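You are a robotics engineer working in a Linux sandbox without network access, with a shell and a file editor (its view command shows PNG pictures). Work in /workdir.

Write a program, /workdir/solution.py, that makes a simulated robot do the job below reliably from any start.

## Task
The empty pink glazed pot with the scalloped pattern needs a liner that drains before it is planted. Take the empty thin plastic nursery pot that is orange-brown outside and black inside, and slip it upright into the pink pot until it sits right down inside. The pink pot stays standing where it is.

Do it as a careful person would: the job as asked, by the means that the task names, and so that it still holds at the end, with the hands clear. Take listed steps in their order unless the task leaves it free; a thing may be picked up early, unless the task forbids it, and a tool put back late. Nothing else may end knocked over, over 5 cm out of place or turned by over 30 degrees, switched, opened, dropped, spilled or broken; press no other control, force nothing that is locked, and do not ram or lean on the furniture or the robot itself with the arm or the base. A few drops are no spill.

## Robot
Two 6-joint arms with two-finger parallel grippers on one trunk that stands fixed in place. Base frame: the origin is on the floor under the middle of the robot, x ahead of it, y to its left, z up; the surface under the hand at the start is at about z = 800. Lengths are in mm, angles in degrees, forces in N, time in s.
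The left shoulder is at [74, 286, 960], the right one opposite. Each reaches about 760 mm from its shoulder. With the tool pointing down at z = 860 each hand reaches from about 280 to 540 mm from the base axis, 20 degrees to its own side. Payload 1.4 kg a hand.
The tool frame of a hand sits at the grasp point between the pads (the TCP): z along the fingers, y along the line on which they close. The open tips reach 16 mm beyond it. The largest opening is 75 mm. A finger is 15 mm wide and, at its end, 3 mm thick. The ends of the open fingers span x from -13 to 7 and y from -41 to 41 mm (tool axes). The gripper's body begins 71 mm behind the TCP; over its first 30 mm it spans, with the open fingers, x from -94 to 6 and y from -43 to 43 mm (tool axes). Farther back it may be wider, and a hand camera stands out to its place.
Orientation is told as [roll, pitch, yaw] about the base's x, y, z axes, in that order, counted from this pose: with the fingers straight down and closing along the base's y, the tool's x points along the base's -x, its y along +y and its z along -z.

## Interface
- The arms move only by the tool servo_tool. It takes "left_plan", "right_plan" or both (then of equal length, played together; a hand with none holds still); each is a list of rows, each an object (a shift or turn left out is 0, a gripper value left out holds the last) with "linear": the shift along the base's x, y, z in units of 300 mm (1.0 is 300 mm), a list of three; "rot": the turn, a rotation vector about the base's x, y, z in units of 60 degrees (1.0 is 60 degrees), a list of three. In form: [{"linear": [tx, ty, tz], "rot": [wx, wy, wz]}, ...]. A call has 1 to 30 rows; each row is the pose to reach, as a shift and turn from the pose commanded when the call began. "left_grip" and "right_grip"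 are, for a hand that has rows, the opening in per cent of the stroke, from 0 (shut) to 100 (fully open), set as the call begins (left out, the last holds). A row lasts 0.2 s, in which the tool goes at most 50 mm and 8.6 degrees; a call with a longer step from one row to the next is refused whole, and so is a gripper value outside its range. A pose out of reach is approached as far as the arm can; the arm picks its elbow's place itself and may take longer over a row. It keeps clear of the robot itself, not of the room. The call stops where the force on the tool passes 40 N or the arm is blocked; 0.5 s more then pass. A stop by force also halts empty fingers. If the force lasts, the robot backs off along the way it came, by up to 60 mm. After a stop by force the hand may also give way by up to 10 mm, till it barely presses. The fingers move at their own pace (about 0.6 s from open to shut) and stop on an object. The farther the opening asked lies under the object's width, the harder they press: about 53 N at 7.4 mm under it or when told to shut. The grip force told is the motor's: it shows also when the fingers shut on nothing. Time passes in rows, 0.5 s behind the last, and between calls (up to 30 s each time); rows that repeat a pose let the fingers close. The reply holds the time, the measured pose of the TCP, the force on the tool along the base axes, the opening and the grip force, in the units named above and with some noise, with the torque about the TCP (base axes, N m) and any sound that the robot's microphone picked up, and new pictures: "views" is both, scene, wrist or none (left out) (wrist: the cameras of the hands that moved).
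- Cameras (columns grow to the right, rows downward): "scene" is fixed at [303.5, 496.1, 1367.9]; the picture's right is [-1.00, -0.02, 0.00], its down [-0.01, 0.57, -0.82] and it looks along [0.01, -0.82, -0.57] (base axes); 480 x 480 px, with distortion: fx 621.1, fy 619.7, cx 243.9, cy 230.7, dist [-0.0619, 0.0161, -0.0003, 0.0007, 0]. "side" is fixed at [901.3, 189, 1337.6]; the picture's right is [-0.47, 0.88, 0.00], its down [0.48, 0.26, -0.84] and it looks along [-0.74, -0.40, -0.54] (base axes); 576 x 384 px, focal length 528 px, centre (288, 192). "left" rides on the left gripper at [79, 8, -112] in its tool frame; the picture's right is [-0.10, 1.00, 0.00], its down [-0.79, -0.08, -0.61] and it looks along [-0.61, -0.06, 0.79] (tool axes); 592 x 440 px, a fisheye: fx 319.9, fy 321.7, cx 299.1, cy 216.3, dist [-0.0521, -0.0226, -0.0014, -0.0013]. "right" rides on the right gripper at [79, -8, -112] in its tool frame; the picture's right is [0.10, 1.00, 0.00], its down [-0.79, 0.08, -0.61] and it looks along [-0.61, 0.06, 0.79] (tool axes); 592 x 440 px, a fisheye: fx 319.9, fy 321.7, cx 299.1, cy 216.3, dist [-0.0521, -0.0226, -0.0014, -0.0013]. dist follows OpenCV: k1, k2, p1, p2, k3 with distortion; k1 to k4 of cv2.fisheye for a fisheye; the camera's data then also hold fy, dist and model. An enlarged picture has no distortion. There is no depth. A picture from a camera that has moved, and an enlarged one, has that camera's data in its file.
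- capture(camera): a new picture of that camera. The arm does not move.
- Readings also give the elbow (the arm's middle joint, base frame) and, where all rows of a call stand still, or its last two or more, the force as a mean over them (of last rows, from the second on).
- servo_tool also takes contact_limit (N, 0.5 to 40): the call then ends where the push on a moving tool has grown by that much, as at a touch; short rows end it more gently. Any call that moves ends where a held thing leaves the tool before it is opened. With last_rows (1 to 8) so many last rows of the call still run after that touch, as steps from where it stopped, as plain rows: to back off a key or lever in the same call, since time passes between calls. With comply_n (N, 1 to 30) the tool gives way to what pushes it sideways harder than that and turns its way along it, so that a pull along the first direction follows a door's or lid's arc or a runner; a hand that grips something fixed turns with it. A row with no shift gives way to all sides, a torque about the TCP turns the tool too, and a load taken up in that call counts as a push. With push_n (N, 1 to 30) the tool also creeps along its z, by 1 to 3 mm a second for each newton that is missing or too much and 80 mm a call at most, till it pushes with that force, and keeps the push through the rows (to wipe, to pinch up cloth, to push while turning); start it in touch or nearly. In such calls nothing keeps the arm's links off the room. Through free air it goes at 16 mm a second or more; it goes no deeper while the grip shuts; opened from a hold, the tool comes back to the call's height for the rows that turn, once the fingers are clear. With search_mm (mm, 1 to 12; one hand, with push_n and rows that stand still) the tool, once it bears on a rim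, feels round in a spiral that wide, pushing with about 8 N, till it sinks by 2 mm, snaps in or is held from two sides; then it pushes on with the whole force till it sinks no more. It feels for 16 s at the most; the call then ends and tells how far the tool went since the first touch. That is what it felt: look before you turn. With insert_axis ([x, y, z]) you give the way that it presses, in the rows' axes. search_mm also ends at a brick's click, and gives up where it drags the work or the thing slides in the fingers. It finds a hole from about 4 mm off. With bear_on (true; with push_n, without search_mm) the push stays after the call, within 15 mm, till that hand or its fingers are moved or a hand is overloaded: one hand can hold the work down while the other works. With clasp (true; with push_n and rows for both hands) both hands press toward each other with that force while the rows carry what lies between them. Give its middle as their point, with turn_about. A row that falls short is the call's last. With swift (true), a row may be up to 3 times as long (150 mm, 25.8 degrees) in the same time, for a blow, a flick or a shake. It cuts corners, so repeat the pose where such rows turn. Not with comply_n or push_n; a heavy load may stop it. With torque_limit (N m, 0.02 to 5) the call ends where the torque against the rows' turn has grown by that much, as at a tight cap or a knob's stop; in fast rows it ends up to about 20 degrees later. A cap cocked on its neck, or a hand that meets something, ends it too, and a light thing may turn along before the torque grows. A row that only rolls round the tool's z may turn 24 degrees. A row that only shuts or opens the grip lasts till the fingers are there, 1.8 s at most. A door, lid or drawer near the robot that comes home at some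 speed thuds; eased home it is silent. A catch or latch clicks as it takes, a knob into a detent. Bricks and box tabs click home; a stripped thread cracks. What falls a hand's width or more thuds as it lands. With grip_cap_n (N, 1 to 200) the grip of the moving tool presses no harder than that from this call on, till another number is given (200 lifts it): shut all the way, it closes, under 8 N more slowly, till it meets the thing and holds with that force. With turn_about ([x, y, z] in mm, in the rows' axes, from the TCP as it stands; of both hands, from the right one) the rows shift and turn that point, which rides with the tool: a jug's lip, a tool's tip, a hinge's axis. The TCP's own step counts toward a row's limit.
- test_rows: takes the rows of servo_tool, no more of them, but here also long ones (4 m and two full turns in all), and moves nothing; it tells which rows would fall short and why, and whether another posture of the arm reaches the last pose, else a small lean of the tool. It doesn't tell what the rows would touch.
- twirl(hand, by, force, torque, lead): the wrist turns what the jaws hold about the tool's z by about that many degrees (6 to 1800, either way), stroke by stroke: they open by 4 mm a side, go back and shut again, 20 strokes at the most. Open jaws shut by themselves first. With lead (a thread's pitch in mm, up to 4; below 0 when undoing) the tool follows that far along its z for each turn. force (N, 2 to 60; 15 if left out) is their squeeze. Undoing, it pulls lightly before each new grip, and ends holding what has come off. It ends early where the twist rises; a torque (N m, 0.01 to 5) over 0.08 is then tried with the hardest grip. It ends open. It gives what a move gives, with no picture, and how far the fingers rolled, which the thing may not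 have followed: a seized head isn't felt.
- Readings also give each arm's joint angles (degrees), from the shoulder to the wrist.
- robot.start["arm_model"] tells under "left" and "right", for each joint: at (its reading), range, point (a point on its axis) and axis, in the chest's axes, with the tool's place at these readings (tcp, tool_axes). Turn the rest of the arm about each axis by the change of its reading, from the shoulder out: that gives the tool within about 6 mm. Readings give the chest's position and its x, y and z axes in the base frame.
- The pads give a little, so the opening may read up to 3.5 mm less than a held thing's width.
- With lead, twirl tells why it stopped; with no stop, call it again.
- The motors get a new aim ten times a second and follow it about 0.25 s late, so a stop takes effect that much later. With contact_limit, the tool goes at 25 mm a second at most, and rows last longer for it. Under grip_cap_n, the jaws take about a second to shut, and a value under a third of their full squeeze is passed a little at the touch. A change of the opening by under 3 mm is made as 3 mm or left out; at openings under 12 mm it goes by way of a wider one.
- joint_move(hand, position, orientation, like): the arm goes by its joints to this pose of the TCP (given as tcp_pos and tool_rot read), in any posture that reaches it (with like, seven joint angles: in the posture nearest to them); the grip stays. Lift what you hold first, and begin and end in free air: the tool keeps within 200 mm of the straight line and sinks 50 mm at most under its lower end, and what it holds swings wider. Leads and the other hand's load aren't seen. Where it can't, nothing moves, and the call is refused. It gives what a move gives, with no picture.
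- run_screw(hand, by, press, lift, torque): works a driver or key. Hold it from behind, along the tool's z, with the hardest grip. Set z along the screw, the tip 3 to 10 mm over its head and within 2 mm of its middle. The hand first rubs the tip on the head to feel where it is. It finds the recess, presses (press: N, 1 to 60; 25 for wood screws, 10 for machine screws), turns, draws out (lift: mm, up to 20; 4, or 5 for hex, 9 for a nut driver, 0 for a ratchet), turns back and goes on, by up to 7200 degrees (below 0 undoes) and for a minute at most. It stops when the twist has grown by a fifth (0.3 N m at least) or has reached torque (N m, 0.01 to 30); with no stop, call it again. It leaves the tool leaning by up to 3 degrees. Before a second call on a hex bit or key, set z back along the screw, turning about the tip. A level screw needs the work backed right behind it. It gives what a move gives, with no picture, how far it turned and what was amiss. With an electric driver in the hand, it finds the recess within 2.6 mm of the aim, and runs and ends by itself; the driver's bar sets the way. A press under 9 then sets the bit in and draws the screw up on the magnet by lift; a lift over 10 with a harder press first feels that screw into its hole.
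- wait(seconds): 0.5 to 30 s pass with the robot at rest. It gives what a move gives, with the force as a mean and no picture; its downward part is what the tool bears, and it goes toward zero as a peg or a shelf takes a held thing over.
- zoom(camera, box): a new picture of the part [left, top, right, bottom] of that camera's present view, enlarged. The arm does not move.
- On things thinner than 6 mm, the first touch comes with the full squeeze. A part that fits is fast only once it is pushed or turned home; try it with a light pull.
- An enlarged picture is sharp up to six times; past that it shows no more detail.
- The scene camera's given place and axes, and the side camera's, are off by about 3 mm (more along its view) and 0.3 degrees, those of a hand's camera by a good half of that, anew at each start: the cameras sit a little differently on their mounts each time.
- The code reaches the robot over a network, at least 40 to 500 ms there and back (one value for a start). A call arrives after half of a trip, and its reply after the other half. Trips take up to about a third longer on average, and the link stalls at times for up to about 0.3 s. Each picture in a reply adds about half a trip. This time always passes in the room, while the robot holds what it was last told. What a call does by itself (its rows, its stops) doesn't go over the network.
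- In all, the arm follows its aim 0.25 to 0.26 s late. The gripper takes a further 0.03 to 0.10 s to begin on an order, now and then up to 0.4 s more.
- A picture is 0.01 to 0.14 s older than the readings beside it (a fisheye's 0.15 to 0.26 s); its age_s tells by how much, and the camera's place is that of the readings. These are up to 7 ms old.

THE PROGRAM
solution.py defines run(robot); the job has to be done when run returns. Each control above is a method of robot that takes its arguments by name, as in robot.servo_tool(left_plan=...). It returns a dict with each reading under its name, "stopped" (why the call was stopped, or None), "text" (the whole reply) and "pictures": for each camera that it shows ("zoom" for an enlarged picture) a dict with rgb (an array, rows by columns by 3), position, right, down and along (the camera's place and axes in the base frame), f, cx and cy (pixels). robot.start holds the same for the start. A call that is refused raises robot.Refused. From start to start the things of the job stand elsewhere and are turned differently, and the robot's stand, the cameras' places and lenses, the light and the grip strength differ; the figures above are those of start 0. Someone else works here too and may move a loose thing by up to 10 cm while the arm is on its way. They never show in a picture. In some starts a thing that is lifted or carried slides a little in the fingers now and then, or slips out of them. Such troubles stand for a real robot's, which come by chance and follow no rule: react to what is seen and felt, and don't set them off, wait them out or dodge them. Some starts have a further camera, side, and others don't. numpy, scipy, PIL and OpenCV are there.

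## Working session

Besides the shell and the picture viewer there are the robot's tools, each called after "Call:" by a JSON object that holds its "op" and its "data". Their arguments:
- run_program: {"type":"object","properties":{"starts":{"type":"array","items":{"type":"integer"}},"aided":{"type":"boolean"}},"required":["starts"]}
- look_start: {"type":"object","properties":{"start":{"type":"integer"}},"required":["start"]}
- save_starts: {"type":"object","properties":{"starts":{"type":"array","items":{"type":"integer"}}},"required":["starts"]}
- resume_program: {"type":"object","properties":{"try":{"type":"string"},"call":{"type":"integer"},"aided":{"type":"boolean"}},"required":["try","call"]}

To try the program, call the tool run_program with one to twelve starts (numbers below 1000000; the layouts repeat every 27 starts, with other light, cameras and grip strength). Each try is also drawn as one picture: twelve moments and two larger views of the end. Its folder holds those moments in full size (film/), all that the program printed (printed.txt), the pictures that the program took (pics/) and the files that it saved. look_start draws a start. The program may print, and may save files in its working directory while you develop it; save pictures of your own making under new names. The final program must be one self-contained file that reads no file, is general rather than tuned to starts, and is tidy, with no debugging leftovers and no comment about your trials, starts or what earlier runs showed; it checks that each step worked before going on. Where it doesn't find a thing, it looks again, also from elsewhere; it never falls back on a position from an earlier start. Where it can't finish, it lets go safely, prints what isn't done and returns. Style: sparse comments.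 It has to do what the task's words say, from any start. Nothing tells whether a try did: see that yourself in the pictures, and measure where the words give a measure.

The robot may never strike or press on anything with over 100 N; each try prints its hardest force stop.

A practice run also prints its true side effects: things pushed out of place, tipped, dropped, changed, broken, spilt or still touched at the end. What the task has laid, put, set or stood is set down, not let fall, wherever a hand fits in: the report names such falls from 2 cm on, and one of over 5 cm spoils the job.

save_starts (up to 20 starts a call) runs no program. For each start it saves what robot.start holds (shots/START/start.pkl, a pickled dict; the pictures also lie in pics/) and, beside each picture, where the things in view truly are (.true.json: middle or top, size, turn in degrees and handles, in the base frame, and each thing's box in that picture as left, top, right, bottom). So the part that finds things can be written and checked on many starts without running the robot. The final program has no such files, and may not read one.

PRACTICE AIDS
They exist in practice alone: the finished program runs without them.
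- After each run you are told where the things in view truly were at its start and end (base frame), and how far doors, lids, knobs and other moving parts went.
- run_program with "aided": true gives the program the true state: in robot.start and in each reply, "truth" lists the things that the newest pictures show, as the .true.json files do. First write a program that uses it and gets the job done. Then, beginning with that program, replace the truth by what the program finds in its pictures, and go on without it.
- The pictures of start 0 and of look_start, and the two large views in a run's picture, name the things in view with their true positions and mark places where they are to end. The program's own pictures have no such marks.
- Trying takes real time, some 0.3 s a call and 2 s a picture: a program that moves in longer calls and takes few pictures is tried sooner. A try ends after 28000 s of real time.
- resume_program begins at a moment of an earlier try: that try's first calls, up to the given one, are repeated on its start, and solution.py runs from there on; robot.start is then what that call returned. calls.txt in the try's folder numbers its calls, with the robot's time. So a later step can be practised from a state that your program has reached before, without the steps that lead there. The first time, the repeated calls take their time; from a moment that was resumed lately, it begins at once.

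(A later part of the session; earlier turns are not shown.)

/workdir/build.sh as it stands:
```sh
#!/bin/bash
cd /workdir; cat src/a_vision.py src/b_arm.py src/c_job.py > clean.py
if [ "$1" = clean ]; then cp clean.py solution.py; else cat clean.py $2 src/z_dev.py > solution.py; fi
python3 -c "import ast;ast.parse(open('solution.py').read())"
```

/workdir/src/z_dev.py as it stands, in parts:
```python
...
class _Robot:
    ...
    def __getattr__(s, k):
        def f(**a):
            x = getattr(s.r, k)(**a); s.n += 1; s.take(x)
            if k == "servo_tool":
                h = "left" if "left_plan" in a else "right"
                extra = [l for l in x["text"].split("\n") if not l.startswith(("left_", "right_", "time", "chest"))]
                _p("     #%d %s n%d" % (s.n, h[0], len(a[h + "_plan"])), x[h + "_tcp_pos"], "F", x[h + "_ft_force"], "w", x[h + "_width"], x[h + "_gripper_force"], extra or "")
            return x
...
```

```bash
cd /workdir; cut -c1-230 runs/005_start0/dev.txt; cut -c1-230 runs/005_start2/dev.txt | grep -v '#'
```

```text
  0.0 do<run stands seen {'pink': 'scsirile', 'liner': 'scsiri'} L [ 459.8 -171.2  859.3] t0 P [416.9  -2.2] | true [463.0, -166.0, 859.0] t0 [420.0, 2.0] e [-0.1 -1.   0.3]
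PINCH right lean 30 side 1.0 [27.5 29.9 -6.4  0. ]
     #1 l n23 [325.5, 437.8, 1038.4] F [-1.4, -3.0, -2.0] w 75.0 0.1 ["left joints allow a turn about the tool's z of: [30.0, -210.0]"]
     #2 r n11 [430.7, -123.3, 985.4] F [3.2, 0.6, 2.5] w 38.1 0.0 ["right joints allow a turn about the tool's z of: [120.0, -120.0]"]
  9.8 check_liner_stays<pick_up stands seen {'pink': 'scrilesi', 'liner': 'scrisi'} L [ 460.5 -169.6  859.3] t0 P [417.3  -1.3] | true [463.0, -166.0, 859.0] t0 [420.0, 2.0] e [ 0.2 -0.3  0.3]
     #7 r n4 [439.6, -117.8, 958.0] F [0.5, 0.1, 2.0] w 38.1 0.1 ["right joints allow a turn about the tool's z of: [120.0, -120.0]"]
     #8 r n4 [440.7, -116.8, 948.1] F [-0.3, -0.7, 1.7] w 38.1 0.0 ["right joints allow a turn about the tool's z of: [120.0, -120.0]"]
 13.9 check_liner_stays<pick_up stands seen {'pink': 'scrilesi', 'liner': 'scrisi'} L [ 461.6 -170.6  859.6] t0 P [418.1  -2.6] | true [463.0, -166.0, 859.0] t0 [420.0, 2.0] e [ 0.5 -0.   0.6]
     #13 r n3 [442.0, -116.5, 929.6] F [0.5, 0.2, 2.8] w 38.1 0.1 ["right joints allow a turn about the tool's z of: [120.0, -120.0]"]
     #14 r n4 [439.9, -117.6, 918.2] F [0.6, 0.4, 1.6] w 38.1 0.0 ["right joints allow a turn about the tool's z of: [120.0, -120.0]"]
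 17.6 check_liner_stays<pick_up stands seen {'pink': 'ri', 'liner': 'ri'} L [ 461.6 -171.5  859.5] t0 P [418.   -4.4] | true [463.0, -166.0, 859.0] t0 [420.0, 2.0] e [0.6 0.9 0.5]
     #16 r n5 [439.7, -117.9, 917.7] F [-0.2, 0.6, 1.9] w 8.5 53.2 ["right joints allow a turn about the tool's z of: [120.0, -120.0]"]
 19.7 check_hold<_c free seen {'pink': 'ri', 'liner': 'ri'} L [ 463.6 -169.5  861.6] t3 P [417.8  -4.1] | true [465.0, -164.0, 862.0] t3 [420.0, 2.0] e [ 0.8  0.6 -0.4]
        held depth 16.6 axis [-29.4  -2.7 -49.1] E [-4.  -7.6  1.7 -3.  -0.4  2. ]
     #18 r n5 [437.8, -118.0, 938.1] F [0.3, -0.4, -3.1] w 8.5 53.3 ["right joints allow a turn about the tool's z of: [120.0, -120.0]"]
 21.6 check_hold<_c free seen {'pink': 'scrilesi', 'liner': 'scrisi'} L [ 461.5 -170.1  881.5] t4 P [418.1  -2.9] | true [463.0, -166.0, 881.0] t3 [420.0, 2.0] e [0.5 0.8 0.5]
        held depth 16.7 axis [-29.2  -2.8 -49.2] E [-3.8 -8.1  1.1 -2.9 -0.5  2.1]
     #23 r n3 [429.6, -101.6, 944.2] F [4.9, 2.0, 1.5] w 8.5 52.9 ["right joints allow a turn about the tool's z of: [110.0, -120.0]"]
 23.7 check_hold<_c free seen {'pink': 'scrilesi', 'liner': 'scrisi'} L [ 455.  -151.4  885.4] t1 P [417.5  -2.6] | true [457.0, -147.0, 885.0] t1 [420.0, 2.0] e [0.5 0.2 0.4]
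        held depth 17.1 axis [-29.4  -2.8 -49.1] E [-3.2 -8.7  0.5 -2.8 -0.9  2. ]
     #28 r n9 [428.7, -104.1, 1059.9] F [-5.7, -2.5, -5.0] w 8.5 52.9 ["right joints allow a turn about the tool's z of: [110.0, -120.0]"]
 27.2 check_hold<_c free seen {'pink': 'scrilesi', 'liner': 'scrisi'} L [ 453.2 -151.7 1002.3] t0 P [417.6  -2.8] | true [455.0, -147.0, 1001.0] t0 [420.0, 2.0] e [0.6 0.2 1.3]
        held depth 17.0 axis [-29.4  -2.8 -49.1] E [-4.  -7.4  2.1 -2.6 -0.9  2.2]
     #33 r n12 [384.1, 23.9, 1054.6] F [-2.9, -4.8, -3.8] w 8.5 53.2 ["right joints allow a turn about the tool's z of: [120.0, -120.0]"]
     #34 r n3 [380.3, 31.2, 1051.7] F [-3.4, -4.6, -4.0] w 8.5 52.9 ["right joints allow a turn about the tool's z of: [120.0, -120.0]"]
 32.3 check_hold<_c free seen {'pink': 'sclesi', 'liner': 'scrisi'} L [420.2  -4.9 991.6] t0 P [417.6  -1.6] | true [422.0, -1.0, 992.0] t1 [420.0, 2.0] e [ 0.6 -0.3 -0.4]
        held depth 16.7 axis [-29.5  -2.8 -49. ] E [-1.  -8.3 -0.3 -2.4 -1.8  2.3]
     #39 r n6 [378.8, 34.0, 1008.3] F [3.0, 3.4, 2.1] w 8.5 53.8 ["right joints allow a turn about the tool's z of: [120.0, -120.0]"]
 35.0 check_hold<_c free seen {'pink': 'scrilesi', 'liner': 'scrisi'} L [418.4  -3.9 946.9] t1 P [418.2  -2.3] | true [420.0, 1.0, 948.0] t1 [420.0, 2.0] e [ 0.2 -0.6 -1.1]
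        held depth 16.9 axis [-29.5  -2.8 -49. ] E [-0.6 -8.8 -1.5 -2.5 -1.9  2.3]
     #44 r n7 [378.0, 34.5, 965.2] F [4.2, 2.6, 1.3] w 8.5 53.0 ["right joints allow a turn about the tool's z of: [120.0, -120.0]"]
 38.0 check_hold<_c free seen {'pink': 'scrilesi', 'liner': 'scrilesi'} L [418.1  -3.9 903.8] t1 P [418.9  -3. ] | true [419.0, 1.0, 905.0] t1 [420.0, 2.0] e [ 0.1  0.1 -1.2]
        held depth 16.6 axis [-29.5  -2.8 -49.1] E [ 0.1 -9.4 -1.3 -2.5 -2.   2.3]
     #49 r n7 [377.9, 34.4, 943.5] F [1.9, 1.8, 1.3] w 8.5 53.2 ["right joints allow a turn about the tool's z of: [120.0, -120.0]"]
     #50 r n3 [379.2, 35.2, 937.9] F [2.7, 3.0, 0.5] w 8.5 53.1 ["right joints allow a turn about the tool's z of: [120.0, -120.0]"]
 42.1 check_hold<_c free seen {'pink': 'scrilesi', 'liner': 'scrilesi'} L [419.3  -4.  876.7] t0 P [419.3  -4.8] | true [420.0, 3.0, 877.0] t0 [420.0, 2.0] e [ 0.  -0.2 -0.3]
        held depth 16.9 axis [-29.5  -2.8 -49.1] E [ -0.3 -10.7  -1.4  -2.6  -2.1   2.2]
     #55 r n5 [379.3, 35.0, 937.8] F [2.0, 2.1, 0.7] w 27.5 0.2 ["right joints allow a turn about the tool's z of: [120.0, -120.0]"]
     #56 r n5 [378.8, 34.2, 976.5] F [0.0, 0.4, -1.8] w 27.5 0.2 ["right joints allow a turn about the tool's z of: [120.0, -120.0]"]
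     #57 r n5 [360.7, 18.3, 1016.4] F [1.5, -0.2, -2.4] w 27.5 0.1 ["right joints allow a turn about the tool's z of: [120.0, -120.0]"]
 48.0 find_pots<do free seen {'pink': 'scrilesi', 'liner': 'scrisi'} L [419.2  -4.7 866.5] t0 P [419.5  -6. ] | true [419.0, 3.0, 867.0] t0 [420.0, 2.0] e [ 0.7  0.3 -0.5]
cpu 7.641825539
  0.0 do<run stands seen {'pink': 'scsirile', 'liner': 'scsirile'} L [ 378.  -127.6  859.9] t0 P [424.4  52.7] | true [379.0, -129.0, 859.0] t0 [424.0, 52.0] e [-1.5  0.8  0.9]
PINCH left lean 30 side 1.0 [-46.   30.   -5.4  -1.4]
  9.8 check_liner_stays<pick_up stands seen {'pink': 'scrilesi', 'liner': 'scrilesi'} L [ 378.4 -127.9  859.7] t0 P [424.6  53.3] | true [379.0, -129.0, 859.0] t0 [424.0, 52.0] e [-1.2 -0.2  0.7]
 14.2 check_liner_stays<pick_up stands seen {'pink': 'scrile', 'liner': 'scrilesi'} L [ 377.9 -129.4  859.8] t0 P [423.6  51.8] | true [379.0, -129.0, 859.0] t0 [424.0, 52.0] e [-0.7 -0.2  0.8]
 19.6 check_liner_stays<pick_up stands seen {'pink': 'le', 'liner': 'le'} L [ 378.2 -129.   859.7] t0 P [423.2  52.1] | true [379.0, -129.0, 859.0] t0 [424.0, 52.0] e [-0.  -0.2  0.7]
 21.8 check_hold<_c free seen {'pink': 'le', 'liner': 'le'} L [ 380.  -129.8  861.5] t3 P [422.5  52.1] | true [381.0, -130.0, 861.0] t2 [424.0, 52.0] e [0.5 0.1 0.5]
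        held depth 18.4 axis [-28.6  -2.7 -49.6] E [-4.4  6.9 -7.7  0.7  2.9  3.1]
 23.6 check_hold<_c free seen {'pink': 'scri', 'liner': 'scrilesi'} L [ 379.5 -129.6  892.5] t3 P [423.6  51.9] | true [380.0, -129.0, 892.0] t2 [424.0, 52.0] e [-0.1 -0.5  0.5]
        held depth 18.4 axis [-28.6  -2.7 -49.6] E [-4.9  5.9 -7.   0.7  2.8  3. ]
 26.3 check_hold<_c free seen {'pink': 'scle', 'liner': 'scrilesi'} L [383.4 -96.2 884.8] t1 P [423.9  51.9] | true [384.0, -96.0, 885.0] t1 [424.0, 52.0] e [-0.5 -0.1 -0.2]
        held depth 18.5 axis [-28.6  -2.8 -49.6] E [-5.5  4.7 -7.1  0.4  2.9  2.7]
 30.1 check_hold<_c free seen {'pink': 'scrisi', 'liner': 'sclesi'} L [376.7 -92.  994.7] t6 P [423.7  50.7] | true [378.0, -90.0, 994.0] t6 [424.0, 52.0] e [-0.9 -0.7  0.7]
        held depth 18.3 axis [-28.6  -2.7 -49.6] E [-6.   2.7 -7.3  0.1  3.   2.6]
 35.8 check_hold<_c free seen {'pink': 'scrilesi', 'liner': 'scrilesi'} L [425.1  45.6 995.9] t1 P [423.8  50.8] | true [425.0, 47.0, 995.0] t1 [424.0, 52.0] e [ 0.3 -0.2  0.9]
        held depth 18.9 axis [-28.6  -2.8 -49.5] E [-5.9 -0.3 -4.6 -1.   2.5  2.7]
 38.1 check_hold<_c free seen {'pink': 'scrilesi', 'liner': 'scrilesi'} L [423.1  50.4 996.3] t0 P [423.8  50.8] | true [423.0, 52.0, 996.0] t0 [424.0, 52.0] e [ 0.3 -0.4  0.3]
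        held depth 18.7 axis [-28.6  -2.7 -49.6] E [-5.9 -0.5 -4.6 -0.9  2.5  2.7]
 42.7 check_hold<_c free seen {'pink': 'scrilesi', 'liner': 'scrilesi'} L [423.8  51.6 946. ] t1 P [423.3  49.9] | true [424.0, 54.0, 946.0] t1 [424.0, 52.0] e [ 0.6 -0.3 -0. ]
        held depth 18.4 axis [-28.7  -2.7 -49.5] E [-5.1  0.5 -4.8 -1.1  2.5  2.8]
 47.1 check_hold<_c free seen {'pink': 'scrilesi', 'liner': 'scrilesi'} L [423.4  50.9 902.6] t0 P [423.2  50. ] | true [424.0, 53.0, 902.0] t0 [424.0, 52.0] e [ 0.2 -0.1  0.6]
        held depth 18.7 axis [-28.6  -2.6 -49.6] E [-4.7  1.3 -5.  -1.   2.6  2.8]
 52.4 check_hold<_c free seen {'pink': 'scrilesi', 'liner': 'scrilesi'} L [424.3  50.9 879.9] t0 P [422.7  50. ] | true [425.0, 53.0, 880.0] t0 [424.0, 52.0] e [ 0.6 -0.2 -0.1]
        held depth 19.0 axis [-28.6  -2.8 -49.5] E [-4.4  2.  -4.8 -1.1  2.5  2.8]
 59.0 find_pots<do free seen {'pink': 'scrilesi', 'liner': 'scrilesi'} L [424.5  51.3 867.4] t0 P [422.7  50.6] | true [426.0, 53.0, 867.0] t0 [424.0, 52.0] e [-0.1 -0.3  0.4]
cpu 7.817413633
```

View /workdir/runs/005_start2/film.png

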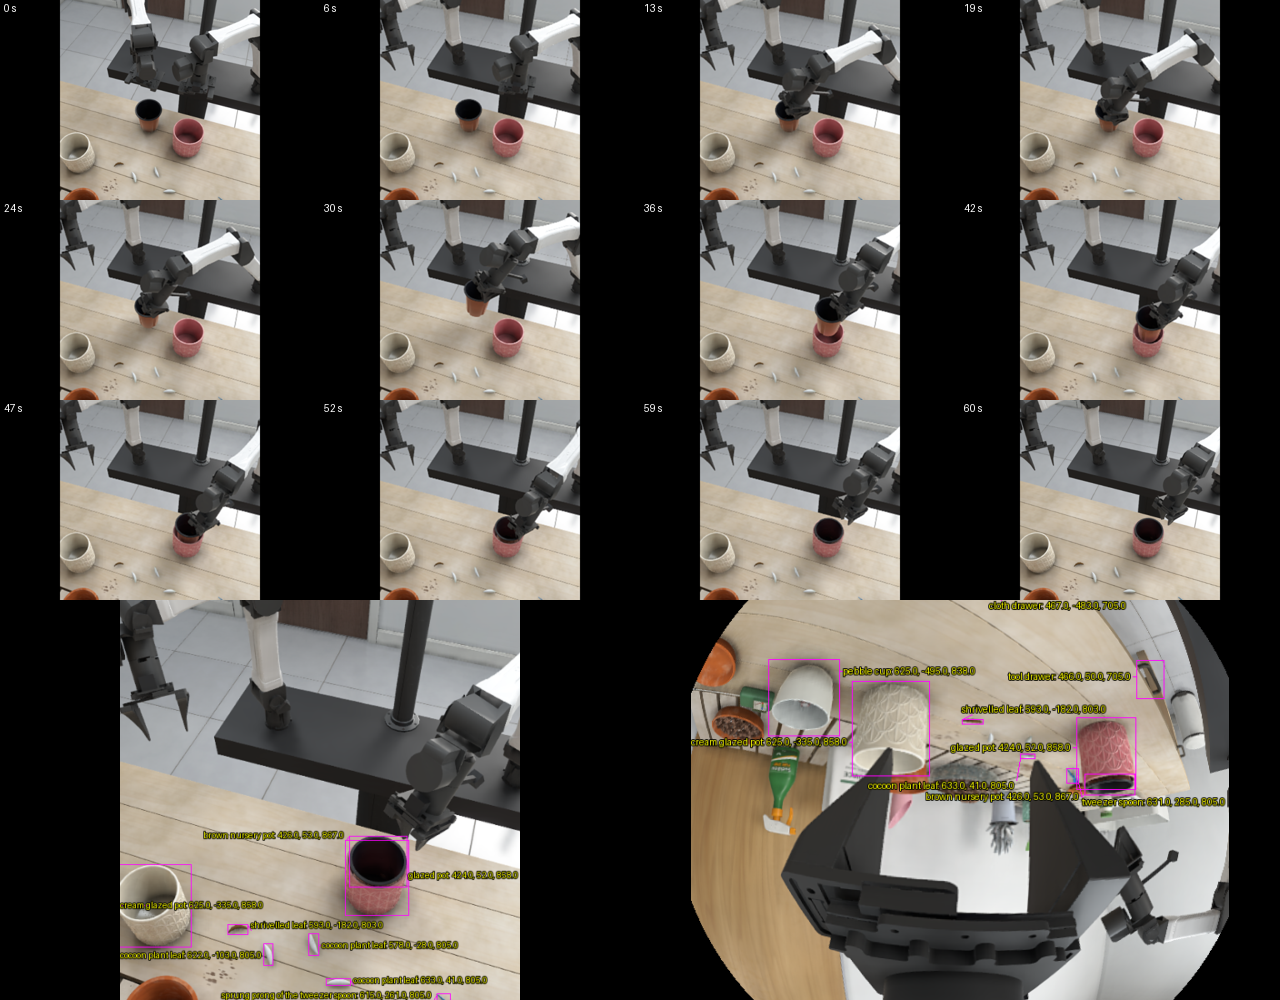

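```bash
cd /workdir && sed -i 's/if not l.startswith(("left_", "right_", "time", "chest"))/if not l.startswith(("left_", "right_", "time", "chest")) and "joints allow" not in l/' src/z_dev.py && ./build.sh
```

```text
(no output)
```

Call:
{"op": "run_program", "data": {"starts": [11,14,16,17,18,19,20,21,22,23,24,25], "aided": true}}

```text
start 11: the program ran to its end; ended at 64 s after 72 calls; force stops 0; side effects: none; picture: runs/006_start11/film.png
truly, at the start (base frame, mm): brown nursery pot middle [467.0, -186.0, 859.0], turned -22.0 degrees; glazed pot middle [460.0, 102.0, 858.0], turned 76.0 degrees; tool drawer middle [466.0, 50.0, 705.0], slid to 0.0 (shut 0.0, open 320.0); shrivelled leaf middle [593.0, -182.0, 803.0], turned -55.0 degrees; cocoon plant leaf middle [578.0, -28.0, 805.0], turned 40.0 degrees; cream glazed pot middle [625.0, -335.0, 858.0], turned -90.0 degrees; cocoon plant leaf middle [633.0, 41.0, 805.0], turned -70.0 degrees; cocoon plant leaf middle [622.0, -103.0, 805.0], turned -140.0 degrees; cloth drawer middle [467.0, -483.0, 705.0], slid to 0.0 (shut 0.0, open 320.0); pebble cup middle [625.0, -495.0, 838.0], turned -90.0 degrees
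truly, at the end (base frame, mm): brown nursery pot middle [456.0, 100.0, 867.0], turned 9.0 degrees; glazed pot middle [460.0, 102.0, 858.0], turned 76.0 degrees; cocoon plant leaf middle [578.0, -28.0, 805.0], turned 40.0 degrees; cocoon plant leaf middle [633.0, 41.0, 805.0], turned -70.0 degrees; tool drawer middle [466.0, 50.0, 705.0], slid to 0.0 (shut 0.0, open 320.0); sprung prong of the tweezer spoon middle [615.0, 261.0, 805.0], turned to -0.0 degrees (shut 0.0, open 15.0); tweezer spoon middle [631.0, 285.0, 805.0], turned 70.0 degrees; cocoon plant leaf middle [622.0, -103.0, 805.0], turned -140.0 degrees; label drawer middle [467.0, 588.0, 705.0], slid to 0.0 (shut 0.0, open 320.0); lid middle [650.0, 605.0, 894.0], turned -90.0 degrees; shrivelled leaf middle [593.0, -182.0, 803.0], turned -55.0 degrees; fertiliser jar middle [650.0, 605.0, 849.0], turned -90.0 degrees; fertiliser saucer middle [675.0, 440.0, 809.0], turned -90.0 degrees
truly, parts that move: tool drawer slides from 0 (shut) to 320 (open) mm: 0 at the start, 0 to 0 on the way, 0 at the end; cloth drawer slides from 0 (shut) to 320 (open) mm: 0 at the start, 0 to 0 on the way, 0 at the end; label drawer slides from 0 (shut) to 320 (open) mm: 0 at the start, 0 to 0 on the way, 0 at the end; sprung prong of the tweezer spoon turns from 0 (shut) to 15 (open) degrees: -0 at the start, -0 to -0 on the way, -0 at the end
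Done: the nursery pot sits in the pink pot.

start 14: the program ran to its end; ended at 51 s after 65 calls; force stops 0; side effects: none; picture: runs/006_start14/film.png
truly, at the start (base frame, mm): brown nursery pot middle [454.0, -15.0, 859.0], turned -37.0 degrees; pink pot top [460.0, 179.0, 808.0], turned -156.0 degrees; glazed pot middle [460.0, 179.0, 858.0], turned -156.0 degrees; tool drawer middle [466.0, 100.0, 705.0], slid to 0.0 (shut 0.0, open 320.0); cloth drawer middle [467.0, -433.0, 705.0], slid to 0.0 (shut 0.0, open 320.0); cocoon plant leaf middle [578.0, 22.0, 805.0], turned 40.0 degrees; pebble cup middle [625.0, -445.0, 838.0], turned -90.0 degrees; cocoon plant leaf middle [633.0, 91.0, 805.0], turned -70.0 degrees; cream glazed pot middle [625.0, -285.0, 858.0], turned -90.0 degrees; sprung prong of the tweezer spoon middle [615.0, 311.0, 805.0], turned to -0.0 degrees (shut 0.0, open 15.0); cocoon plant leaf middle [622.0, -53.0, 805.0], turned -140.0 degrees; tweezer spoon middle [631.0, 335.0, 805.0], turned 70.0 degrees
truly, at the end (base frame, mm): brown nursery pot middle [460.0, 179.0, 867.0], turned -14.0 degrees; glazed pot middle [460.0, 179.0, 858.0], turned -156.0 degrees; cocoon plant leaf middle [578.0, 22.0, 805.0], turned 40.0 degrees; cocoon plant leaf middle [633.0, 91.0, 805.0], turned -70.0 degrees; tool drawer middle [466.0, 100.0, 705.0], slid to 0.0 (shut 0.0, open 320.0); sprung prong of the tweezer spoon middle [615.0, 311.0, 805.0], turned to -0.0 degrees (shut 0.0, open 15.0); cocoon plant leaf middle [622.0, -53.0, 805.0], turned -140.0 degrees; pebble cup middle [625.0, -445.0, 838.0], turned -90.0 degrees; cloth drawer middle [467.0, -433.0, 705.0], slid to 0.0 (shut 0.0, open 320.0); tweezer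 spoon middle [631.0, 335.0, 805.0], turned 70.0 degrees; cream glazed pot middle [625.0, -285.0, 858.0], turned -90.0 degrees; shrivelled leaf middle [593.0, -132.0, 803.0], turned -55.0 degrees; pot saucer middle [625.0, -660.0, 810.0], turned -90.0 degrees
truly, parts that move: tool drawer slides from 0 (shut) to 320 (open) mm: 0 at the start, 0 to 0 on the way, 0 at the end; cloth drawer slides from 0 (shut) to 320 (open) mm: 0 at the start, 0 to 0 on the way, 0 at the end; sprung prong of the tweezer spoon turns from 0 (shut) to 15 (open) degrees: -0 at the start, -0 to -0 on the way, -0 at the end
Done: the nursery pot sits in the pink pot.

start 16: the program ran to its end; ended at 53 s after 63 calls; force stops 0; side effects: none; picture: runs/006_start16/film.png
truly, at the start (base frame, mm): brown nursery pot middle [410.0, -119.0, 859.0], turned -167.0 degrees; pink pot top [345.0, 146.0, 808.0], turned -121.0 degrees; glazed pot middle [345.0, 146.0, 858.0], turned -121.0 degrees; shrivelled leaf middle [543.0, -132.0, 803.0], turned -55.0 degrees; cocoon plant leaf middle [528.0, 22.0, 805.0], turned 40.0 degrees; tool drawer middle [416.0, 100.0, 705.0], slid to 0.0 (shut 0.0, open 320.0); cream glazed pot middle [575.0, -285.0, 858.0], turned -90.0 degrees; cocoon plant leaf middle [572.0, -53.0, 805.0], turned -140.0 degrees; cocoon plant leaf middle [583.0, 91.0, 805.0], turned -70.0 degrees; sprung prong of the tweezer spoon middle [565.0, 311.0, 805.0], turned to -0.0 degrees (shut 0.0, open 15.0); cloth drawer middle [417.0, -433.0, 705.0], slid to 0.0 (shut 0.0, open 320.0); pebble cup middle [575.0, -445.0, 838.0], turned -90.0 degrees
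truly, at the end (base frame, mm): brown nursery pot middle [345.0, 151.0, 867.0], turned -151.0 degrees; pink pot top [345.0, 146.0, 808.0], turned -121.0 degrees; glazed pot middle [345.0, 146.0, 858.0], turned -121.0 degrees; pebble cup middle [575.0, -445.0, 838.0], turned -90.0 degrees; sprung prong of the tweezer spoon middle [565.0, 311.0, 805.0], turned to -0.0 degrees (shut 0.0, open 15.0); tool drawer middle [416.0, 100.0, 705.0], slid to 0.0 (shut 0.0, open 320.0); cocoon plant leaf middle [528.0, 22.0, 805.0], turned 40.0 degrees; cloth drawer middle [417.0, -433.0, 705.0], slid to 0.0 (shut 0.0, open 320.0); cocoon plant leaf middle [583.0, 91.0, 805.0], turned -70.0 degrees; cream glazed pot middle [575.0, -285.0, 858.0], turned -90.0 degrees; tweezer spoon middle [581.0, 335.0, 805.0], turned 70.0 degrees; pot saucer middle [575.0, -660.0, 810.0], turned -90.0 degrees; cocoon plant leaf middle [572.0, -53.0, 805.0], turned -140.0 degrees; moisture meter middle [675.0, -618.0, 813.0], turned -90.0 degrees; notebook middle [485.0, -40.0, 692.0], turned 0.0 degrees; shrivelled leaf middle [543.0, -132.0, 803.0], turned -55.0 degrees
truly, parts that move: tool drawer slides from 0 (shut) to 320 (open) mm: 0 at the start, 0 to 0 on the way, 0 at the end; sprung prong of the tweezer spoon turns from 0 (shut) to 15 (open) degrees: -0 at the start, -0 to -0 on the way, -0 at the end; cloth drawer slides from 0 (shut) to 320 (open) mm: 0 at the start, 0 to 0 on the way, 0 at the end
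Done: the nursery pot sits in the pink pot.

start 17: the program ran to its end; ended at 58 s after 60 calls; force stops 0; side effects: none; picture: runs/006_start17/film.png
truly, at the start (base frame, mm): brown nursery pot middle [358.0, -166.0, 859.0], turned -112.0 degrees; glazed pot middle [405.0, -5.0, 858.0], turned -11.0 degrees; shrivelled leaf middle [543.0, -182.0, 803.0], turned -55.0 degrees; cream glazed pot middle [575.0, -335.0, 858.0], turned -90.0 degrees; tool drawer middle [416.0, 50.0, 705.0], slid to 0.0 (shut 0.0, open 320.0); cocoon plant leaf middle [528.0, -28.0, 805.0], turned 40.0 degrees; cocoon plant leaf middle [572.0, -103.0, 805.0], turned -140.0 degrees; cocoon plant leaf middle [583.0, 41.0, 805.0], turned -70.0 degrees; cloth drawer middle [417.0, -483.0, 705.0], slid to 0.0 (shut 0.0, open 320.0); pebble cup middle [575.0, -495.0, 838.0], turned -90.0 degrees; sprung prong of the tweezer spoon middle [565.0, 261.0, 805.0], turned to -0.0 degrees (shut 0.0, open 15.0); tweezer spoon middle [581.0, 285.0, 805.0], turned 70.0 degrees
truly, at the end (base frame, mm): brown nursery pot middle [405.0, -5.0, 867.0], turned -95.0 degrees; glazed pot middle [405.0, -5.0, 858.0], turned -11.0 degrees; cocoon plant leaf middle [528.0, -28.0, 805.0], turned 40.0 degrees; cocoon plant leaf middle [572.0, -103.0, 805.0], turned -140.0 degrees; shrivelled leaf middle [543.0, -182.0, 803.0], turned -55.0 degrees; cocoon plant leaf middle [583.0, 41.0, 805.0], turned -70.0 degrees; tool drawer middle [416.0, 50.0, 705.0], slid to 0.0 (shut 0.0, open 320.0); lid middle [600.0, 605.0, 894.0], turned -90.0 degrees; cream glazed pot middle [575.0, -335.0, 858.0], turned -90.0 degrees; tweezer spoon middle [581.0, 285.0, 805.0], turned 70.0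 degrees; sprung prong of the tweezer spoon middle [565.0, 261.0, 805.0], turned to -0.0 degrees (shut 0.0, open 15.0); fertiliser jar middle [600.0, 605.0, 849.0], turned -90.0 degrees; fertiliser saucer middle [625.0, 440.0, 809.0], turned -90.0 degrees; large terracotta pot middle [758.0, -211.0, 849.0], turned -90.0 degrees
truly, parts that move: tool drawer slides from 0 (shut) to 320 (open) mm: 0 at the start, 0 to 0 on the way, 0 at the end; cloth drawer slides from 0 (shut) to 320 (open) mm: 0 at the start, 0 to 0 on the way, 0 at the end; sprung prong of the tweezer spoon turns from 0 (shut) to 15 (open) degrees: -0 at the start, -0 to -0 on the way, -0 at the end; label drawer slides from 0 (shut) to 320 (open) mm: 0 at the start, 0 to 0 on the way, 0 at the end; kitchen scale tare button slides from 0 (shut) to 2 (open) mm: -0 at the start, -0 to -0 on the way, -0 at the end; dial turns from 0 (shut) to 355 (open) degrees: 0 at the start, 0 to 0 on the way, 0 at the end
Done: the nursery pot sits in the pink pot.

start 18: the program ran to its end; ended at 67 s after 67 calls; force stops 0; side effects: none; picture: runs/006_start18/film.png
truly, at the start (base frame, mm): brown nursery pot middle [411.0, -48.0, 859.0], turned 120.0 degrees; pink pot top [518.0, 160.0, 808.0], turned -110.0 degrees; glazed pot middle [518.0, 160.0, 858.0], turned -110.0 degrees; cloth drawer middle [467.0, -433.0, 705.0], slid to 0.0 (shut 0.0, open 320.0); tool drawer middle [466.0, 100.0, 705.0], slid to 0.0 (shut 0.0, open 320.0); pebble cup middle [625.0, -445.0, 838.0], turned -90.0 degrees; cocoon plant leaf middle [578.0, 22.0, 805.0], turned 40.0 degrees; cream glazed pot middle [625.0, -285.0, 858.0], turned -90.0 degrees; cocoon plant leaf middle [633.0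, 91.0, 805.0], turned -70.0 degrees; sprung prong of the tweezer spoon middle [615.0, 311.0, 805.0], turned to -0.0 degrees (shut 0.0, open 15.0)
truly, at the end (base frame, mm): brown nursery pot middle [516.0, 159.0, 867.0], turned 147.0 degrees; pink pot top [516.0, 158.0, 808.0], turned -108.0 degrees; glazed pot middle [516.0, 158.0, 858.0], turned -108.0 degrees; cocoon plant leaf middle [578.0, 22.0, 805.0], turned 40.0 degrees; cocoon plant leaf middle [633.0, 91.0, 805.0], turned -70.0 degrees; tool drawer middle [466.0, 100.0, 705.0], slid to 0.0 (shut 0.0, open 320.0); cocoon plant leaf middle [622.0, -53.0, 805.0], turned -140.0 degrees; sprung prong of the tweezer spoon middle [615.0, 311.0, 805.0], turned to -0.0 degrees (shut 0.0, open 15.0); tweezer spoon middle [631.0, 335.0, 805.0], turned 70.0 degrees; shrivelled leaf middle [593.0, -132.0, 803.0], turned -55.0 degrees; pebble cup middle [625.0, -445.0, 838.0], turned -90.0 degrees; cloth drawer middle [467.0, -433.0, 705.0], slid to 0.0 (shut 0.0, open 320.0); cream glazed pot middle [625.0, -285.0, 858.0], turned -90.0 degrees; pot saucer middle [625.0, -660.0, 810.0], turned -90.0 degrees; oval glass dish middle [878.0, 99.0, 826.0], turned -110.0 degrees
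truly, parts that move: cloth drawer slides from 0 (shut) to 320 (open) mm: 0 at the start, 0 to 0 on the way, 0 at the end; tool drawer slides from 0 (shut) to 320 (open) mm: 0 at the start, 0 to 0 on the way, 0 at the end; sprung prong of the tweezer spoon turns from 0 (shut) to 15 (open) degrees: -0 at the start, -0 to -0 on the way, -0 at the end
Done: the nursery pot sits in the pink pot.

start 19: the program ran to its end; ended at 79 s after 63 calls; force stops 0; side effects: none; picture: runs/006_start19/film.png
truly, at the start (base frame, mm): brown nursery pot middle [472.0, 22.0, 859.0], turned 148.0 degrees; pink pot top [439.0, 242.0, 808.0], turned 28.0 degrees; glazed pot middle [439.0, 242.0, 858.0], turned 28.0 degrees; tool drawer middle [516.0, 150.0, 705.0], slid to 0.0 (shut 0.0, open 320.0); cloth drawer middle [517.0, -383.0, 705.0], slid to 0.0 (shut 0.0, open 320.0); cocoon plant leaf middle [628.0, 72.0, 805.0], turned 40.0 degrees; pebble cup middle [675.0, -395.0, 838.0], turned -90.0 degrees; sprung prong of the tweezer spoon middle [665.0, 361.0, 805.0], turned to -0.0 degrees (shut 0.0, open 15.0); cocoon plant leaf middle [683.0, 141.0, 805.0], turned -70.0 degrees
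truly, at the end (base frame, mm): brown nursery pot middle [439.0, 242.0, 867.0], turned 175.0 degrees; pink pot top [439.0, 242.0, 808.0], turned 28.0 degrees; glazed pot middle [439.0, 242.0, 858.0], turned 28.0 degrees; cocoon plant leaf middle [628.0, 72.0, 805.0], turned 40.0 degrees; tool drawer middle [516.0, 150.0, 705.0], slid to 0.0 (shut 0.0, open 320.0); cocoon plant leaf middle [683.0, 141.0, 805.0], turned -70.0 degrees; sprung prong of the tweezer spoon middle [665.0, 361.0, 805.0], turned to -0.0 degrees (shut 0.0, open 15.0); cloth drawer middle [517.0, -383.0, 705.0], slid to 0.0 (shut 0.0, open 320.0); cocoon plant leaf middle [672.0, -3.0, 805.0], turned -140.0 degrees; pebble cup middle [675.0, -395.0, 838.0], turned -90.0 degrees; tweezer spoon middle [681.0, 385.0, 805.0], turned 70.0 degrees; shrivelled leaf middle [643.0, -82.0, 803.0], turned -55.0 degrees; cream glazed pot middle [675.0, -235.0, 858.0], turned -90.0 degrees
truly, parts that move: tool drawer slides from 0 (shut) to 320 (open) mm: 0 at the start, 0 to 0 on the way, 0 at the end; cloth drawer slides from 0 (shut) to 320 (open) mm: 0 at the start, 0 to 0 on the way, 0 at the end; sprung prong of the tweezer spoon turns from 0 (shut) to 15 (open) degrees: -0 at the start, -0 to -0 on the way, -0 at the end
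Done: the nursery pot sits in the pink pot.

start 20: the program ran to its end; ended at 57 s after 67 calls; force stops 0; side effects: none; picture: runs/006_start20/film.png
truly, at the start (base frame, mm): brown nursery pot middle [393.0, -76.0, 859.0], turned 90.0 degrees; pink pot top [511.0, 217.0, 808.0], turned 158.0 degrees; glazed pot middle [511.0, 217.0, 858.0], turned 158.0 degrees; tool drawer middle [466.0, 150.0, 705.0], slid to 0.0 (shut 0.0, open 320.0); cloth drawer middle [467.0, -383.0, 705.0], slid to 0.0 (shut 0.0, open 320.0); cocoon plant leaf middle [578.0, 72.0, 805.0], turned 40.0 degrees; pebble cup middle [625.0, -395.0, 838.0], turned -90.0 degrees; cocoon plant leaf middle [633.0, 141.0, 805.0], turned -70.0 degrees; cocoon plant leaf middle [622.0, -3.0, 805.0], turned -140.0 degrees; sprung prong of the tweezer spoon middle [615.0, 361.0, 805.0], turned to -0.0 degrees (shut 0.0, open 15.0); pot saucer middle [625.0, -610.0, 810.0], turned -90.0 degrees; shrivelled leaf middle [593.0, -82.0, 803.0], turned -55.0 degrees; cream glazed pot middle [625.0, -235.0, 858.0], turned -90.0 degrees
truly, at the end (base frame, mm): brown nursery pot middle [509.0, 219.0, 867.0], turned 129.0 degrees; pink pot top [511.0, 217.0, 808.0], turned 158.0 degrees; glazed pot middle [511.0, 217.0, 858.0], turned 158.0 degrees; sprung prong of the tweezer spoon middle [615.0, 361.0, 805.0], turned to -0.0 degrees (shut 0.0, open 15.0); cocoon plant leaf middle [633.0, 141.0, 805.0], turned -70.0 degrees; tweezer spoon middle [631.0, 385.0, 805.0], turned 70.0 degrees; cocoon plant leaf middle [578.0, 72.0, 805.0], turned 40.0 degrees; tool drawer middle [466.0, 150.0, 705.0], slid to 0.0 (shut 0.0, open 320.0); pebble cup middle [625.0, -395.0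, 838.0], turned -90.0 degrees; cloth drawer middle [467.0, -383.0, 705.0], slid to 0.0 (shut 0.0, open 320.0); cocoon plant leaf middle [622.0, -3.0, 805.0], turned -140.0 degrees; fertiliser saucer middle [675.0, 540.0, 809.0], turned -90.0 degrees; cream glazed pot middle [625.0, -235.0, 858.0], turned -90.0 degrees; pot saucer middle [625.0, -610.0, 810.0], turned -90.0 degrees; shrivelled leaf middle [593.0, -82.0, 803.0], turned -55.0 degrees
truly, parts that move: tool drawer slides from 0 (shut) to 320 (open) mm: 0 at the start, 0 to 0 on the way, 0 at the end; cloth drawer slides from 0 (shut) to 320 (open) mm: 0 at the start, 0 to 0 on the way, 0 at the end; sprung prong of the tweezer spoon turns from 0 (shut) to 15 (open) degrees: -0 at the start, -0 to -0 on the way, -0 at the end; dial turns from 0 (shut) to 355 (open) degrees: 0 at the start, 0 to 0 on the way, 0 at the end
Done: the nursery pot sits in the pink pot.

start 21: the program ran to its end; ended at 56 s after 66 calls; force stops 0; side effects: none; picture: runs/006_start21/film.png
truly, at the start (base frame, mm): brown nursery pot middle [471.0, -124.0, 859.0], turned 21.0 degrees; glazed pot middle [388.0, 80.0, 858.0], turned -66.0 degrees; tool drawer middle [466.0, 100.0, 705.0], slid to 0.0 (shut 0.0, open 320.0); cocoon plant leaf middle [578.0, 22.0, 805.0], turned 40.0 degrees; cream glazed pot middle [625.0, -285.0, 858.0], turned -90.0 degrees; shrivelled leaf middle [593.0, -132.0, 803.0], turned -55.0 degrees; cocoon plant leaf middle [633.0, 91.0, 805.0], turned -70.0 degrees; cloth drawer middle [467.0, -433.0, 705.0], slid to 0.0 (shut 0.0, open 320.0); cocoon plant leaf middle [622.0, -53.0, 805.0], turned -140.0 degrees; pebble cup middle [625.0, -445.0, 838.0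], turned -90.0 degrees; sprung prong of the tweezer spoon middle [615.0, 311.0, 805.0], turned to -0.0 degrees (shut 0.0, open 15.0); tweezer spoon middle [631.0, 335.0, 805.0], turned 70.0 degrees
truly, at the end (base frame, mm): brown nursery pot middle [387.0, 82.0, 867.0], turned 44.0 degrees; glazed pot middle [388.0, 80.0, 858.0], turned -66.0 degrees; cocoon plant leaf middle [578.0, 22.0, 805.0], turned 40.0 degrees; tool drawer middle [466.0, 100.0, 705.0], slid to 0.0 (shut 0.0, open 320.0); cocoon plant leaf middle [633.0, 91.0, 805.0], turned -70.0 degrees; cocoon plant leaf middle [622.0, -53.0, 805.0], turned -140.0 degrees; sprung prong of the tweezer spoon middle [615.0, 311.0, 805.0], turned to -0.0 degrees (shut 0.0, open 15.0); shrivelled leaf middle [593.0, -132.0, 803.0], turned -55.0 degrees; tweezer spoon middle [631.0, 335.0, 805.0], turned 70.0 degrees; label drawer middle [467.0, 638.0, 705.0], slid to 0.0 (shut 0.0, open 320.0); lid middle [650.0, 655.0, 894.0], turned -90.0 degrees; fertiliser saucer middle [675.0, 490.0, 809.0], turned -90.0 degrees; fertiliser jar middle [650.0, 655.0, 849.0], turned -90.0 degrees
truly, parts that move: tool drawer slides from 0 (shut) to 320 (open) mm: 0 at the start, 0 to 0 on the way, 0 at the end; cloth drawer slides from 0 (shut) to 320 (open) mm: 0 at the start, 0 to 0 on the way, 0 at the end; sprung prong of the tweezer spoon turns from 0 (shut) to 15 (open) degrees: -0 at the start, -0 to -0 on the way, -0 at the end; label drawer slides from 0 (shut) to 320 (open) mm: 0 at the start, 0 to 0 on the way, 0 at the end
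Done: the nursery pot sits in the pink pot.

start 22: the program ran to its end; ended at 77 s after 65 calls; force stops 0; side effects: none; picture: runs/006_start22/film.png
truly, at the start (base frame, mm): brown nursery pot middle [416.0, -123.0, 859.0], turned 64.0 degrees; pink pot top [438.0, 183.0, 808.0], turned -35.0 degrees; glazed pot middle [438.0, 183.0, 858.0], turned -35.0 degrees; shrivelled leaf middle [593.0, -132.0, 803.0], turned -55.0 degrees; tool drawer middle [466.0, 100.0, 705.0], slid to 0.0 (shut 0.0, open 320.0); cocoon plant leaf middle [578.0, 22.0, 805.0], turned 40.0 degrees; cream glazed pot middle [625.0, -285.0, 858.0], turned -90.0 degrees; cocoon plant leaf middle [622.0, -53.0, 805.0], turned -140.0 degrees; cocoon plant leaf middle [633.0, 91.0, 805.0], turned -70.0 degrees; cloth drawer middle [467.0, -433.0, 705.0], slid to 0.0 (shut 0.0, open 320.0)
truly, at the end (base frame, mm): brown nursery pot middle [442.0, 180.0, 867.0], turned 103.0 degrees; pink pot top [437.0, 183.0, 808.0], turned -35.0 degrees; glazed pot middle [437.0, 183.0, 858.0], turned -35.0 degrees; cocoon plant leaf middle [578.0, 22.0, 805.0], turned 40.0 degrees; tool drawer middle [466.0, 100.0, 705.0], slid to 0.0 (shut 0.0, open 320.0); cocoon plant leaf middle [633.0, 91.0, 805.0], turned -70.0 degrees; cloth drawer middle [467.0, -433.0, 705.0], slid to 0.0 (shut 0.0, open 320.0); pebble cup middle [625.0, -445.0, 838.0], turned -90.0 degrees; sprung prong of the tweezer spoon middle [615.0, 311.0, 805.0], turned to -0.0 degrees (shut 0.0, open 15.0); cocoon plant leaf middle [622.0, -53.0, 805.0], turned -140.0 degrees; cream glazed pot middle [625.0, -285.0, 858.0], turned -90.0 degrees; shrivelled leaf middle [593.0, -132.0, 803.0], turned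 -55.0 degrees; tweezer spoon middle [631.0, 335.0, 805.0], turned 70.0 degrees; pot saucer middle [625.0, -660.0, 810.0], turned -90.0 degrees
truly, parts that move: tool drawer slides from 0 (shut) to 320 (open) mm: 0 at the start, 0 to 0 on the way, 0 at the end; cloth drawer slides from 0 (shut) to 320 (open) mm: 0 at the start, 0 to 0 on the way, 0 at the end; sprung prong of the tweezer spoon turns from 0 (shut) to 15 (open) degrees: -0 at the start, -0 to -0 on the way, -0 at the end
Done: the nursery pot sits in the pink pot.

start 23: the program ran to its end; ended at 56 s after 66 calls; force stops 0; side effects: none; picture: runs/006_start23/film.png
truly, at the start (base frame, mm): brown nursery pot middle [366.0, -20.0, 859.0], turned 42.0 degrees; glazed pot middle [385.0, 155.0, 858.0], turned 108.0 degrees; tool drawer middle [466.0, 100.0, 705.0], slid to 0.0 (shut 0.0, open 320.0); cloth drawer middle [467.0, -433.0, 705.0], slid to 0.0 (shut 0.0, open 320.0); cocoon plant leaf middle [578.0, 22.0, 805.0], turned 40.0 degrees; pebble cup middle [625.0, -445.0, 838.0], turned -90.0 degrees; cocoon plant leaf middle [633.0, 91.0, 805.0], turned -70.0 degrees; cream glazed pot middle [625.0, -285.0, 858.0], turned -90.0 degrees; cocoon plant leaf middle [622.0, -53.0, 805.0], turned -140.0 degrees; tweezer spoon middle [631.0, 335.0, 805.0], turned 70.0 degrees; shrivelled leaf middle [593.0, -132.0, 803.0], turned -55.0 degrees
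truly, at the end (base frame, mm): brown nursery pot middle [386.0, 153.0, 867.0], turned 72.0 degrees; glazed pot middle [385.0, 155.0, 858.0], turned 108.0 degrees; cocoon plant leaf middle [578.0, 22.0, 805.0], turned 40.0 degrees; tool drawer middle [466.0, 100.0, 705.0], slid to 0.0 (shut 0.0, open 320.0); pebble cup middle [625.0, -445.0, 838.0], turned -90.0 degrees; cloth drawer middle [467.0, -433.0, 705.0], slid to 0.0 (shut 0.0, open 320.0); cocoon plant leaf middle [633.0, 91.0, 805.0], turned -70.0 degrees; cream glazed pot middle [625.0, -285.0, 858.0], turned -90.0 degrees; cocoon plant leaf middle [622.0, -53.0, 805.0], turned -140.0 degrees; sprung prong of the tweezer spoon middle [615.0, 311.0, 805.0], turned to -0.0 degrees (shut 0.0, open 15.0); shrivelled leaf middle [593.0, -132.0, 803.0], turned -55.0 degrees; pot saucer middle [625.0, -660.0, 810.0], turned -90.0 degrees; tweezer spoon middle [631.0, 335.0, 805.0], turned 70.0 degrees
truly, parts that move: tool drawer slides from 0 (shut) to 320 (open) mm: 0 at the start, 0 to 0 on the way, 0 at the end; cloth drawer slides from 0 (shut) to 320 (open) mm: 0 at the start, 0 to 0 on the way, 0 at the end; sprung prong of the tweezer spoon turns from 0 (shut) to 15 (open) degrees: -0 at the start, -0 to -0 on the way, -0 at the end
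Done: the nursery pot sits in the pink pot.

start 24: the program ran to its end; ended at 67 s after 64 calls; force stops 0; side effects: none; picture: runs/006_start24/film.png
truly, at the start (base frame, mm): brown nursery pot middle [457.0, -150.0, 859.0], turned -99.0 degrees; glazed pot middle [415.0, 15.0, 858.0], turned 12.0 degrees; shrivelled leaf middle [593.0, -182.0, 803.0], turned -55.0 degrees; tool drawer middle [466.0, 50.0, 705.0], slid to 0.0 (shut 0.0, open 320.0); cream glazed pot middle [625.0, -335.0, 858.0], turned -90.0 degrees; cocoon plant leaf middle [578.0, -28.0, 805.0], turned 40.0 degrees; cocoon plant leaf middle [622.0, -103.0, 805.0], turned -140.0 degrees; cloth drawer middle [467.0, -483.0, 705.0], slid to 0.0 (shut 0.0, open 320.0); cocoon plant leaf middle [633.0, 41.0, 805.0], turned -70.0 degrees; pebble cup middle [625.0, -495.0, 838.0], turned -90.0 degrees
truly, at the end (base frame, mm): brown nursery pot middle [414.0, 15.0, 867.0], turned -83.0 degrees; glazed pot middle [415.0, 15.0, 858.0], turned 12.0 degrees; cocoon plant leaf middle [578.0, -28.0, 805.0], turned 40.0 degrees; tool drawer middle [466.0, 50.0, 705.0], slid to 0.0 (shut 0.0, open 320.0); cocoon plant leaf middle [633.0, 41.0, 805.0], turned -70.0 degrees; cocoon plant leaf middle [622.0, -103.0, 805.0], turned -140.0 degrees; shrivelled leaf middle [593.0, -182.0, 803.0], turned -55.0 degrees; label drawer middle [467.0, 588.0, 705.0], slid to 0.0 (shut 0.0, open 320.0); lid middle [650.0, 605.0, 894.0], turned -90.0 degrees; sprung prong of the tweezer spoon middle [615.0, 261.0, 805.0], turned to -0.0 degrees (shut 0.0, open 15.0); tweezer spoon middle [631.0, 285.0, 805.0], turned 70.0 degrees; fertiliser saucer middle [675.0, 440.0, 809.0],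 turned -90.0 degrees; fertiliser jar middle [650.0, 605.0, 849.0], turned -90.0 degrees
truly, parts that move: tool drawer slides from 0 (shut) to 320 (open) mm: 0 at the start, 0 to 0 on the way, 0 at the end; cloth drawer slides from 0 (shut) to 320 (open) mm: 0 at the start, 0 to 0 on the way, 0 at the end; label drawer slides from 0 (shut) to 320 (open) mm: 0 at the start, 0 to 0 on the way, 0 at the end; sprung prong of the tweezer spoon turns from 0 (shut) to 15 (open) degrees: -0 at the start, -0 to -0 on the way, -0 at the end
Done: the nursery pot sits in the pink pot.

start 25: the program ran to its end; ended at 52 s after 64 calls; force stops 0; side effects: none; picture: runs/006_start25/film.png
truly, at the start (base frame, mm): brown nursery pot middle [355.0, -110.0, 859.0], turned -126.0 degrees; glazed pot middle [379.0, 178.0, 858.0], turned -8.0 degrees; shrivelled leaf middle [543.0, -132.0, 803.0], turned -55.0 degrees; cocoon plant leaf middle [528.0, 22.0, 805.0], turned 40.0 degrees; tool drawer middle [416.0, 100.0, 705.0], slid to 0.0 (shut 0.0, open 320.0); cocoon plant leaf middle [572.0, -53.0, 805.0], turned -140.0 degrees; cream glazed pot middle [575.0, -285.0, 858.0], turned -90.0 degrees; cocoon plant leaf middle [583.0, 91.0, 805.0], turned -70.0 degrees; sprung prong of the tweezer spoon middle [565.0, 311.0, 805.0], turned to -0.0 degrees (shut 0.0, open 15.0); tweezer spoon middle [581.0, 335.0, 805.0], turned 70.0 degrees; cloth drawer middle [417.0, -433.0, 705.0], slid to 0.0 (shut 0.0, open 320.0); pebble cup middle [575.0, -445.0, 838.0], turned -90.0 degrees
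truly, at the end (base frame, mm): brown nursery pot middle [380.0, 179.0, 867.0], turned -88.0 degrees; glazed pot middle [379.0, 178.0, 858.0], turned -8.0 degrees; sprung prong of the tweezer spoon middle [565.0, 311.0, 805.0], turned to -0.0 degrees (shut 0.0, open 15.0); pebble cup middle [575.0, -445.0, 838.0], turned -90.0 degrees; cream glazed pot middle [575.0, -285.0, 858.0], turned -90.0 degrees; tweezer spoon middle [581.0, 335.0, 805.0], turned 70.0 degrees; cloth drawer middle [417.0, -433.0, 705.0], slid to 0.0 (shut 0.0, open 320.0); cocoon plant leaf middle [583.0, 91.0, 805.0], turned -70.0 degrees; cocoon plant leaf middle [528.0, 22.0, 805.0], turned 40.0 degrees; tool drawer middle [416.0, 100.0, 705.0], slid to 0.0 (shut 0.0, open 320.0); shrivelled leaf middle [543.0, -132.0, 803.0], turned -55.0 degrees; cocoon plant leaf middle [572.0, -53.0, 805.0], turned -140.0 degrees; pot saucer middle [575.0, -660.0, 810.0], turned -90.0 degrees; fertiliser saucer middle [625.0, 490.0, 809.0], turned -90.0 degrees; moisture meter middle [675.0, -618.0, 813.0], turned -90.0 degrees
truly, parts that move: tool drawer slides from 0 (shut) to 320 (open) mm: 0 at the start, 0 to 0 on the way, 0 at the end; sprung prong of the tweezer spoon turns from 0 (shut) to 15 (open) degrees: -0 at the start, -0 to -0 on the way, -0 at the end; cloth drawer slides from 0 (shut) to 320 (open) mm: 0 at the start, 0 to 0 on the way, 0 at the end
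Done: the nursery pot sits in the pink pot.
```

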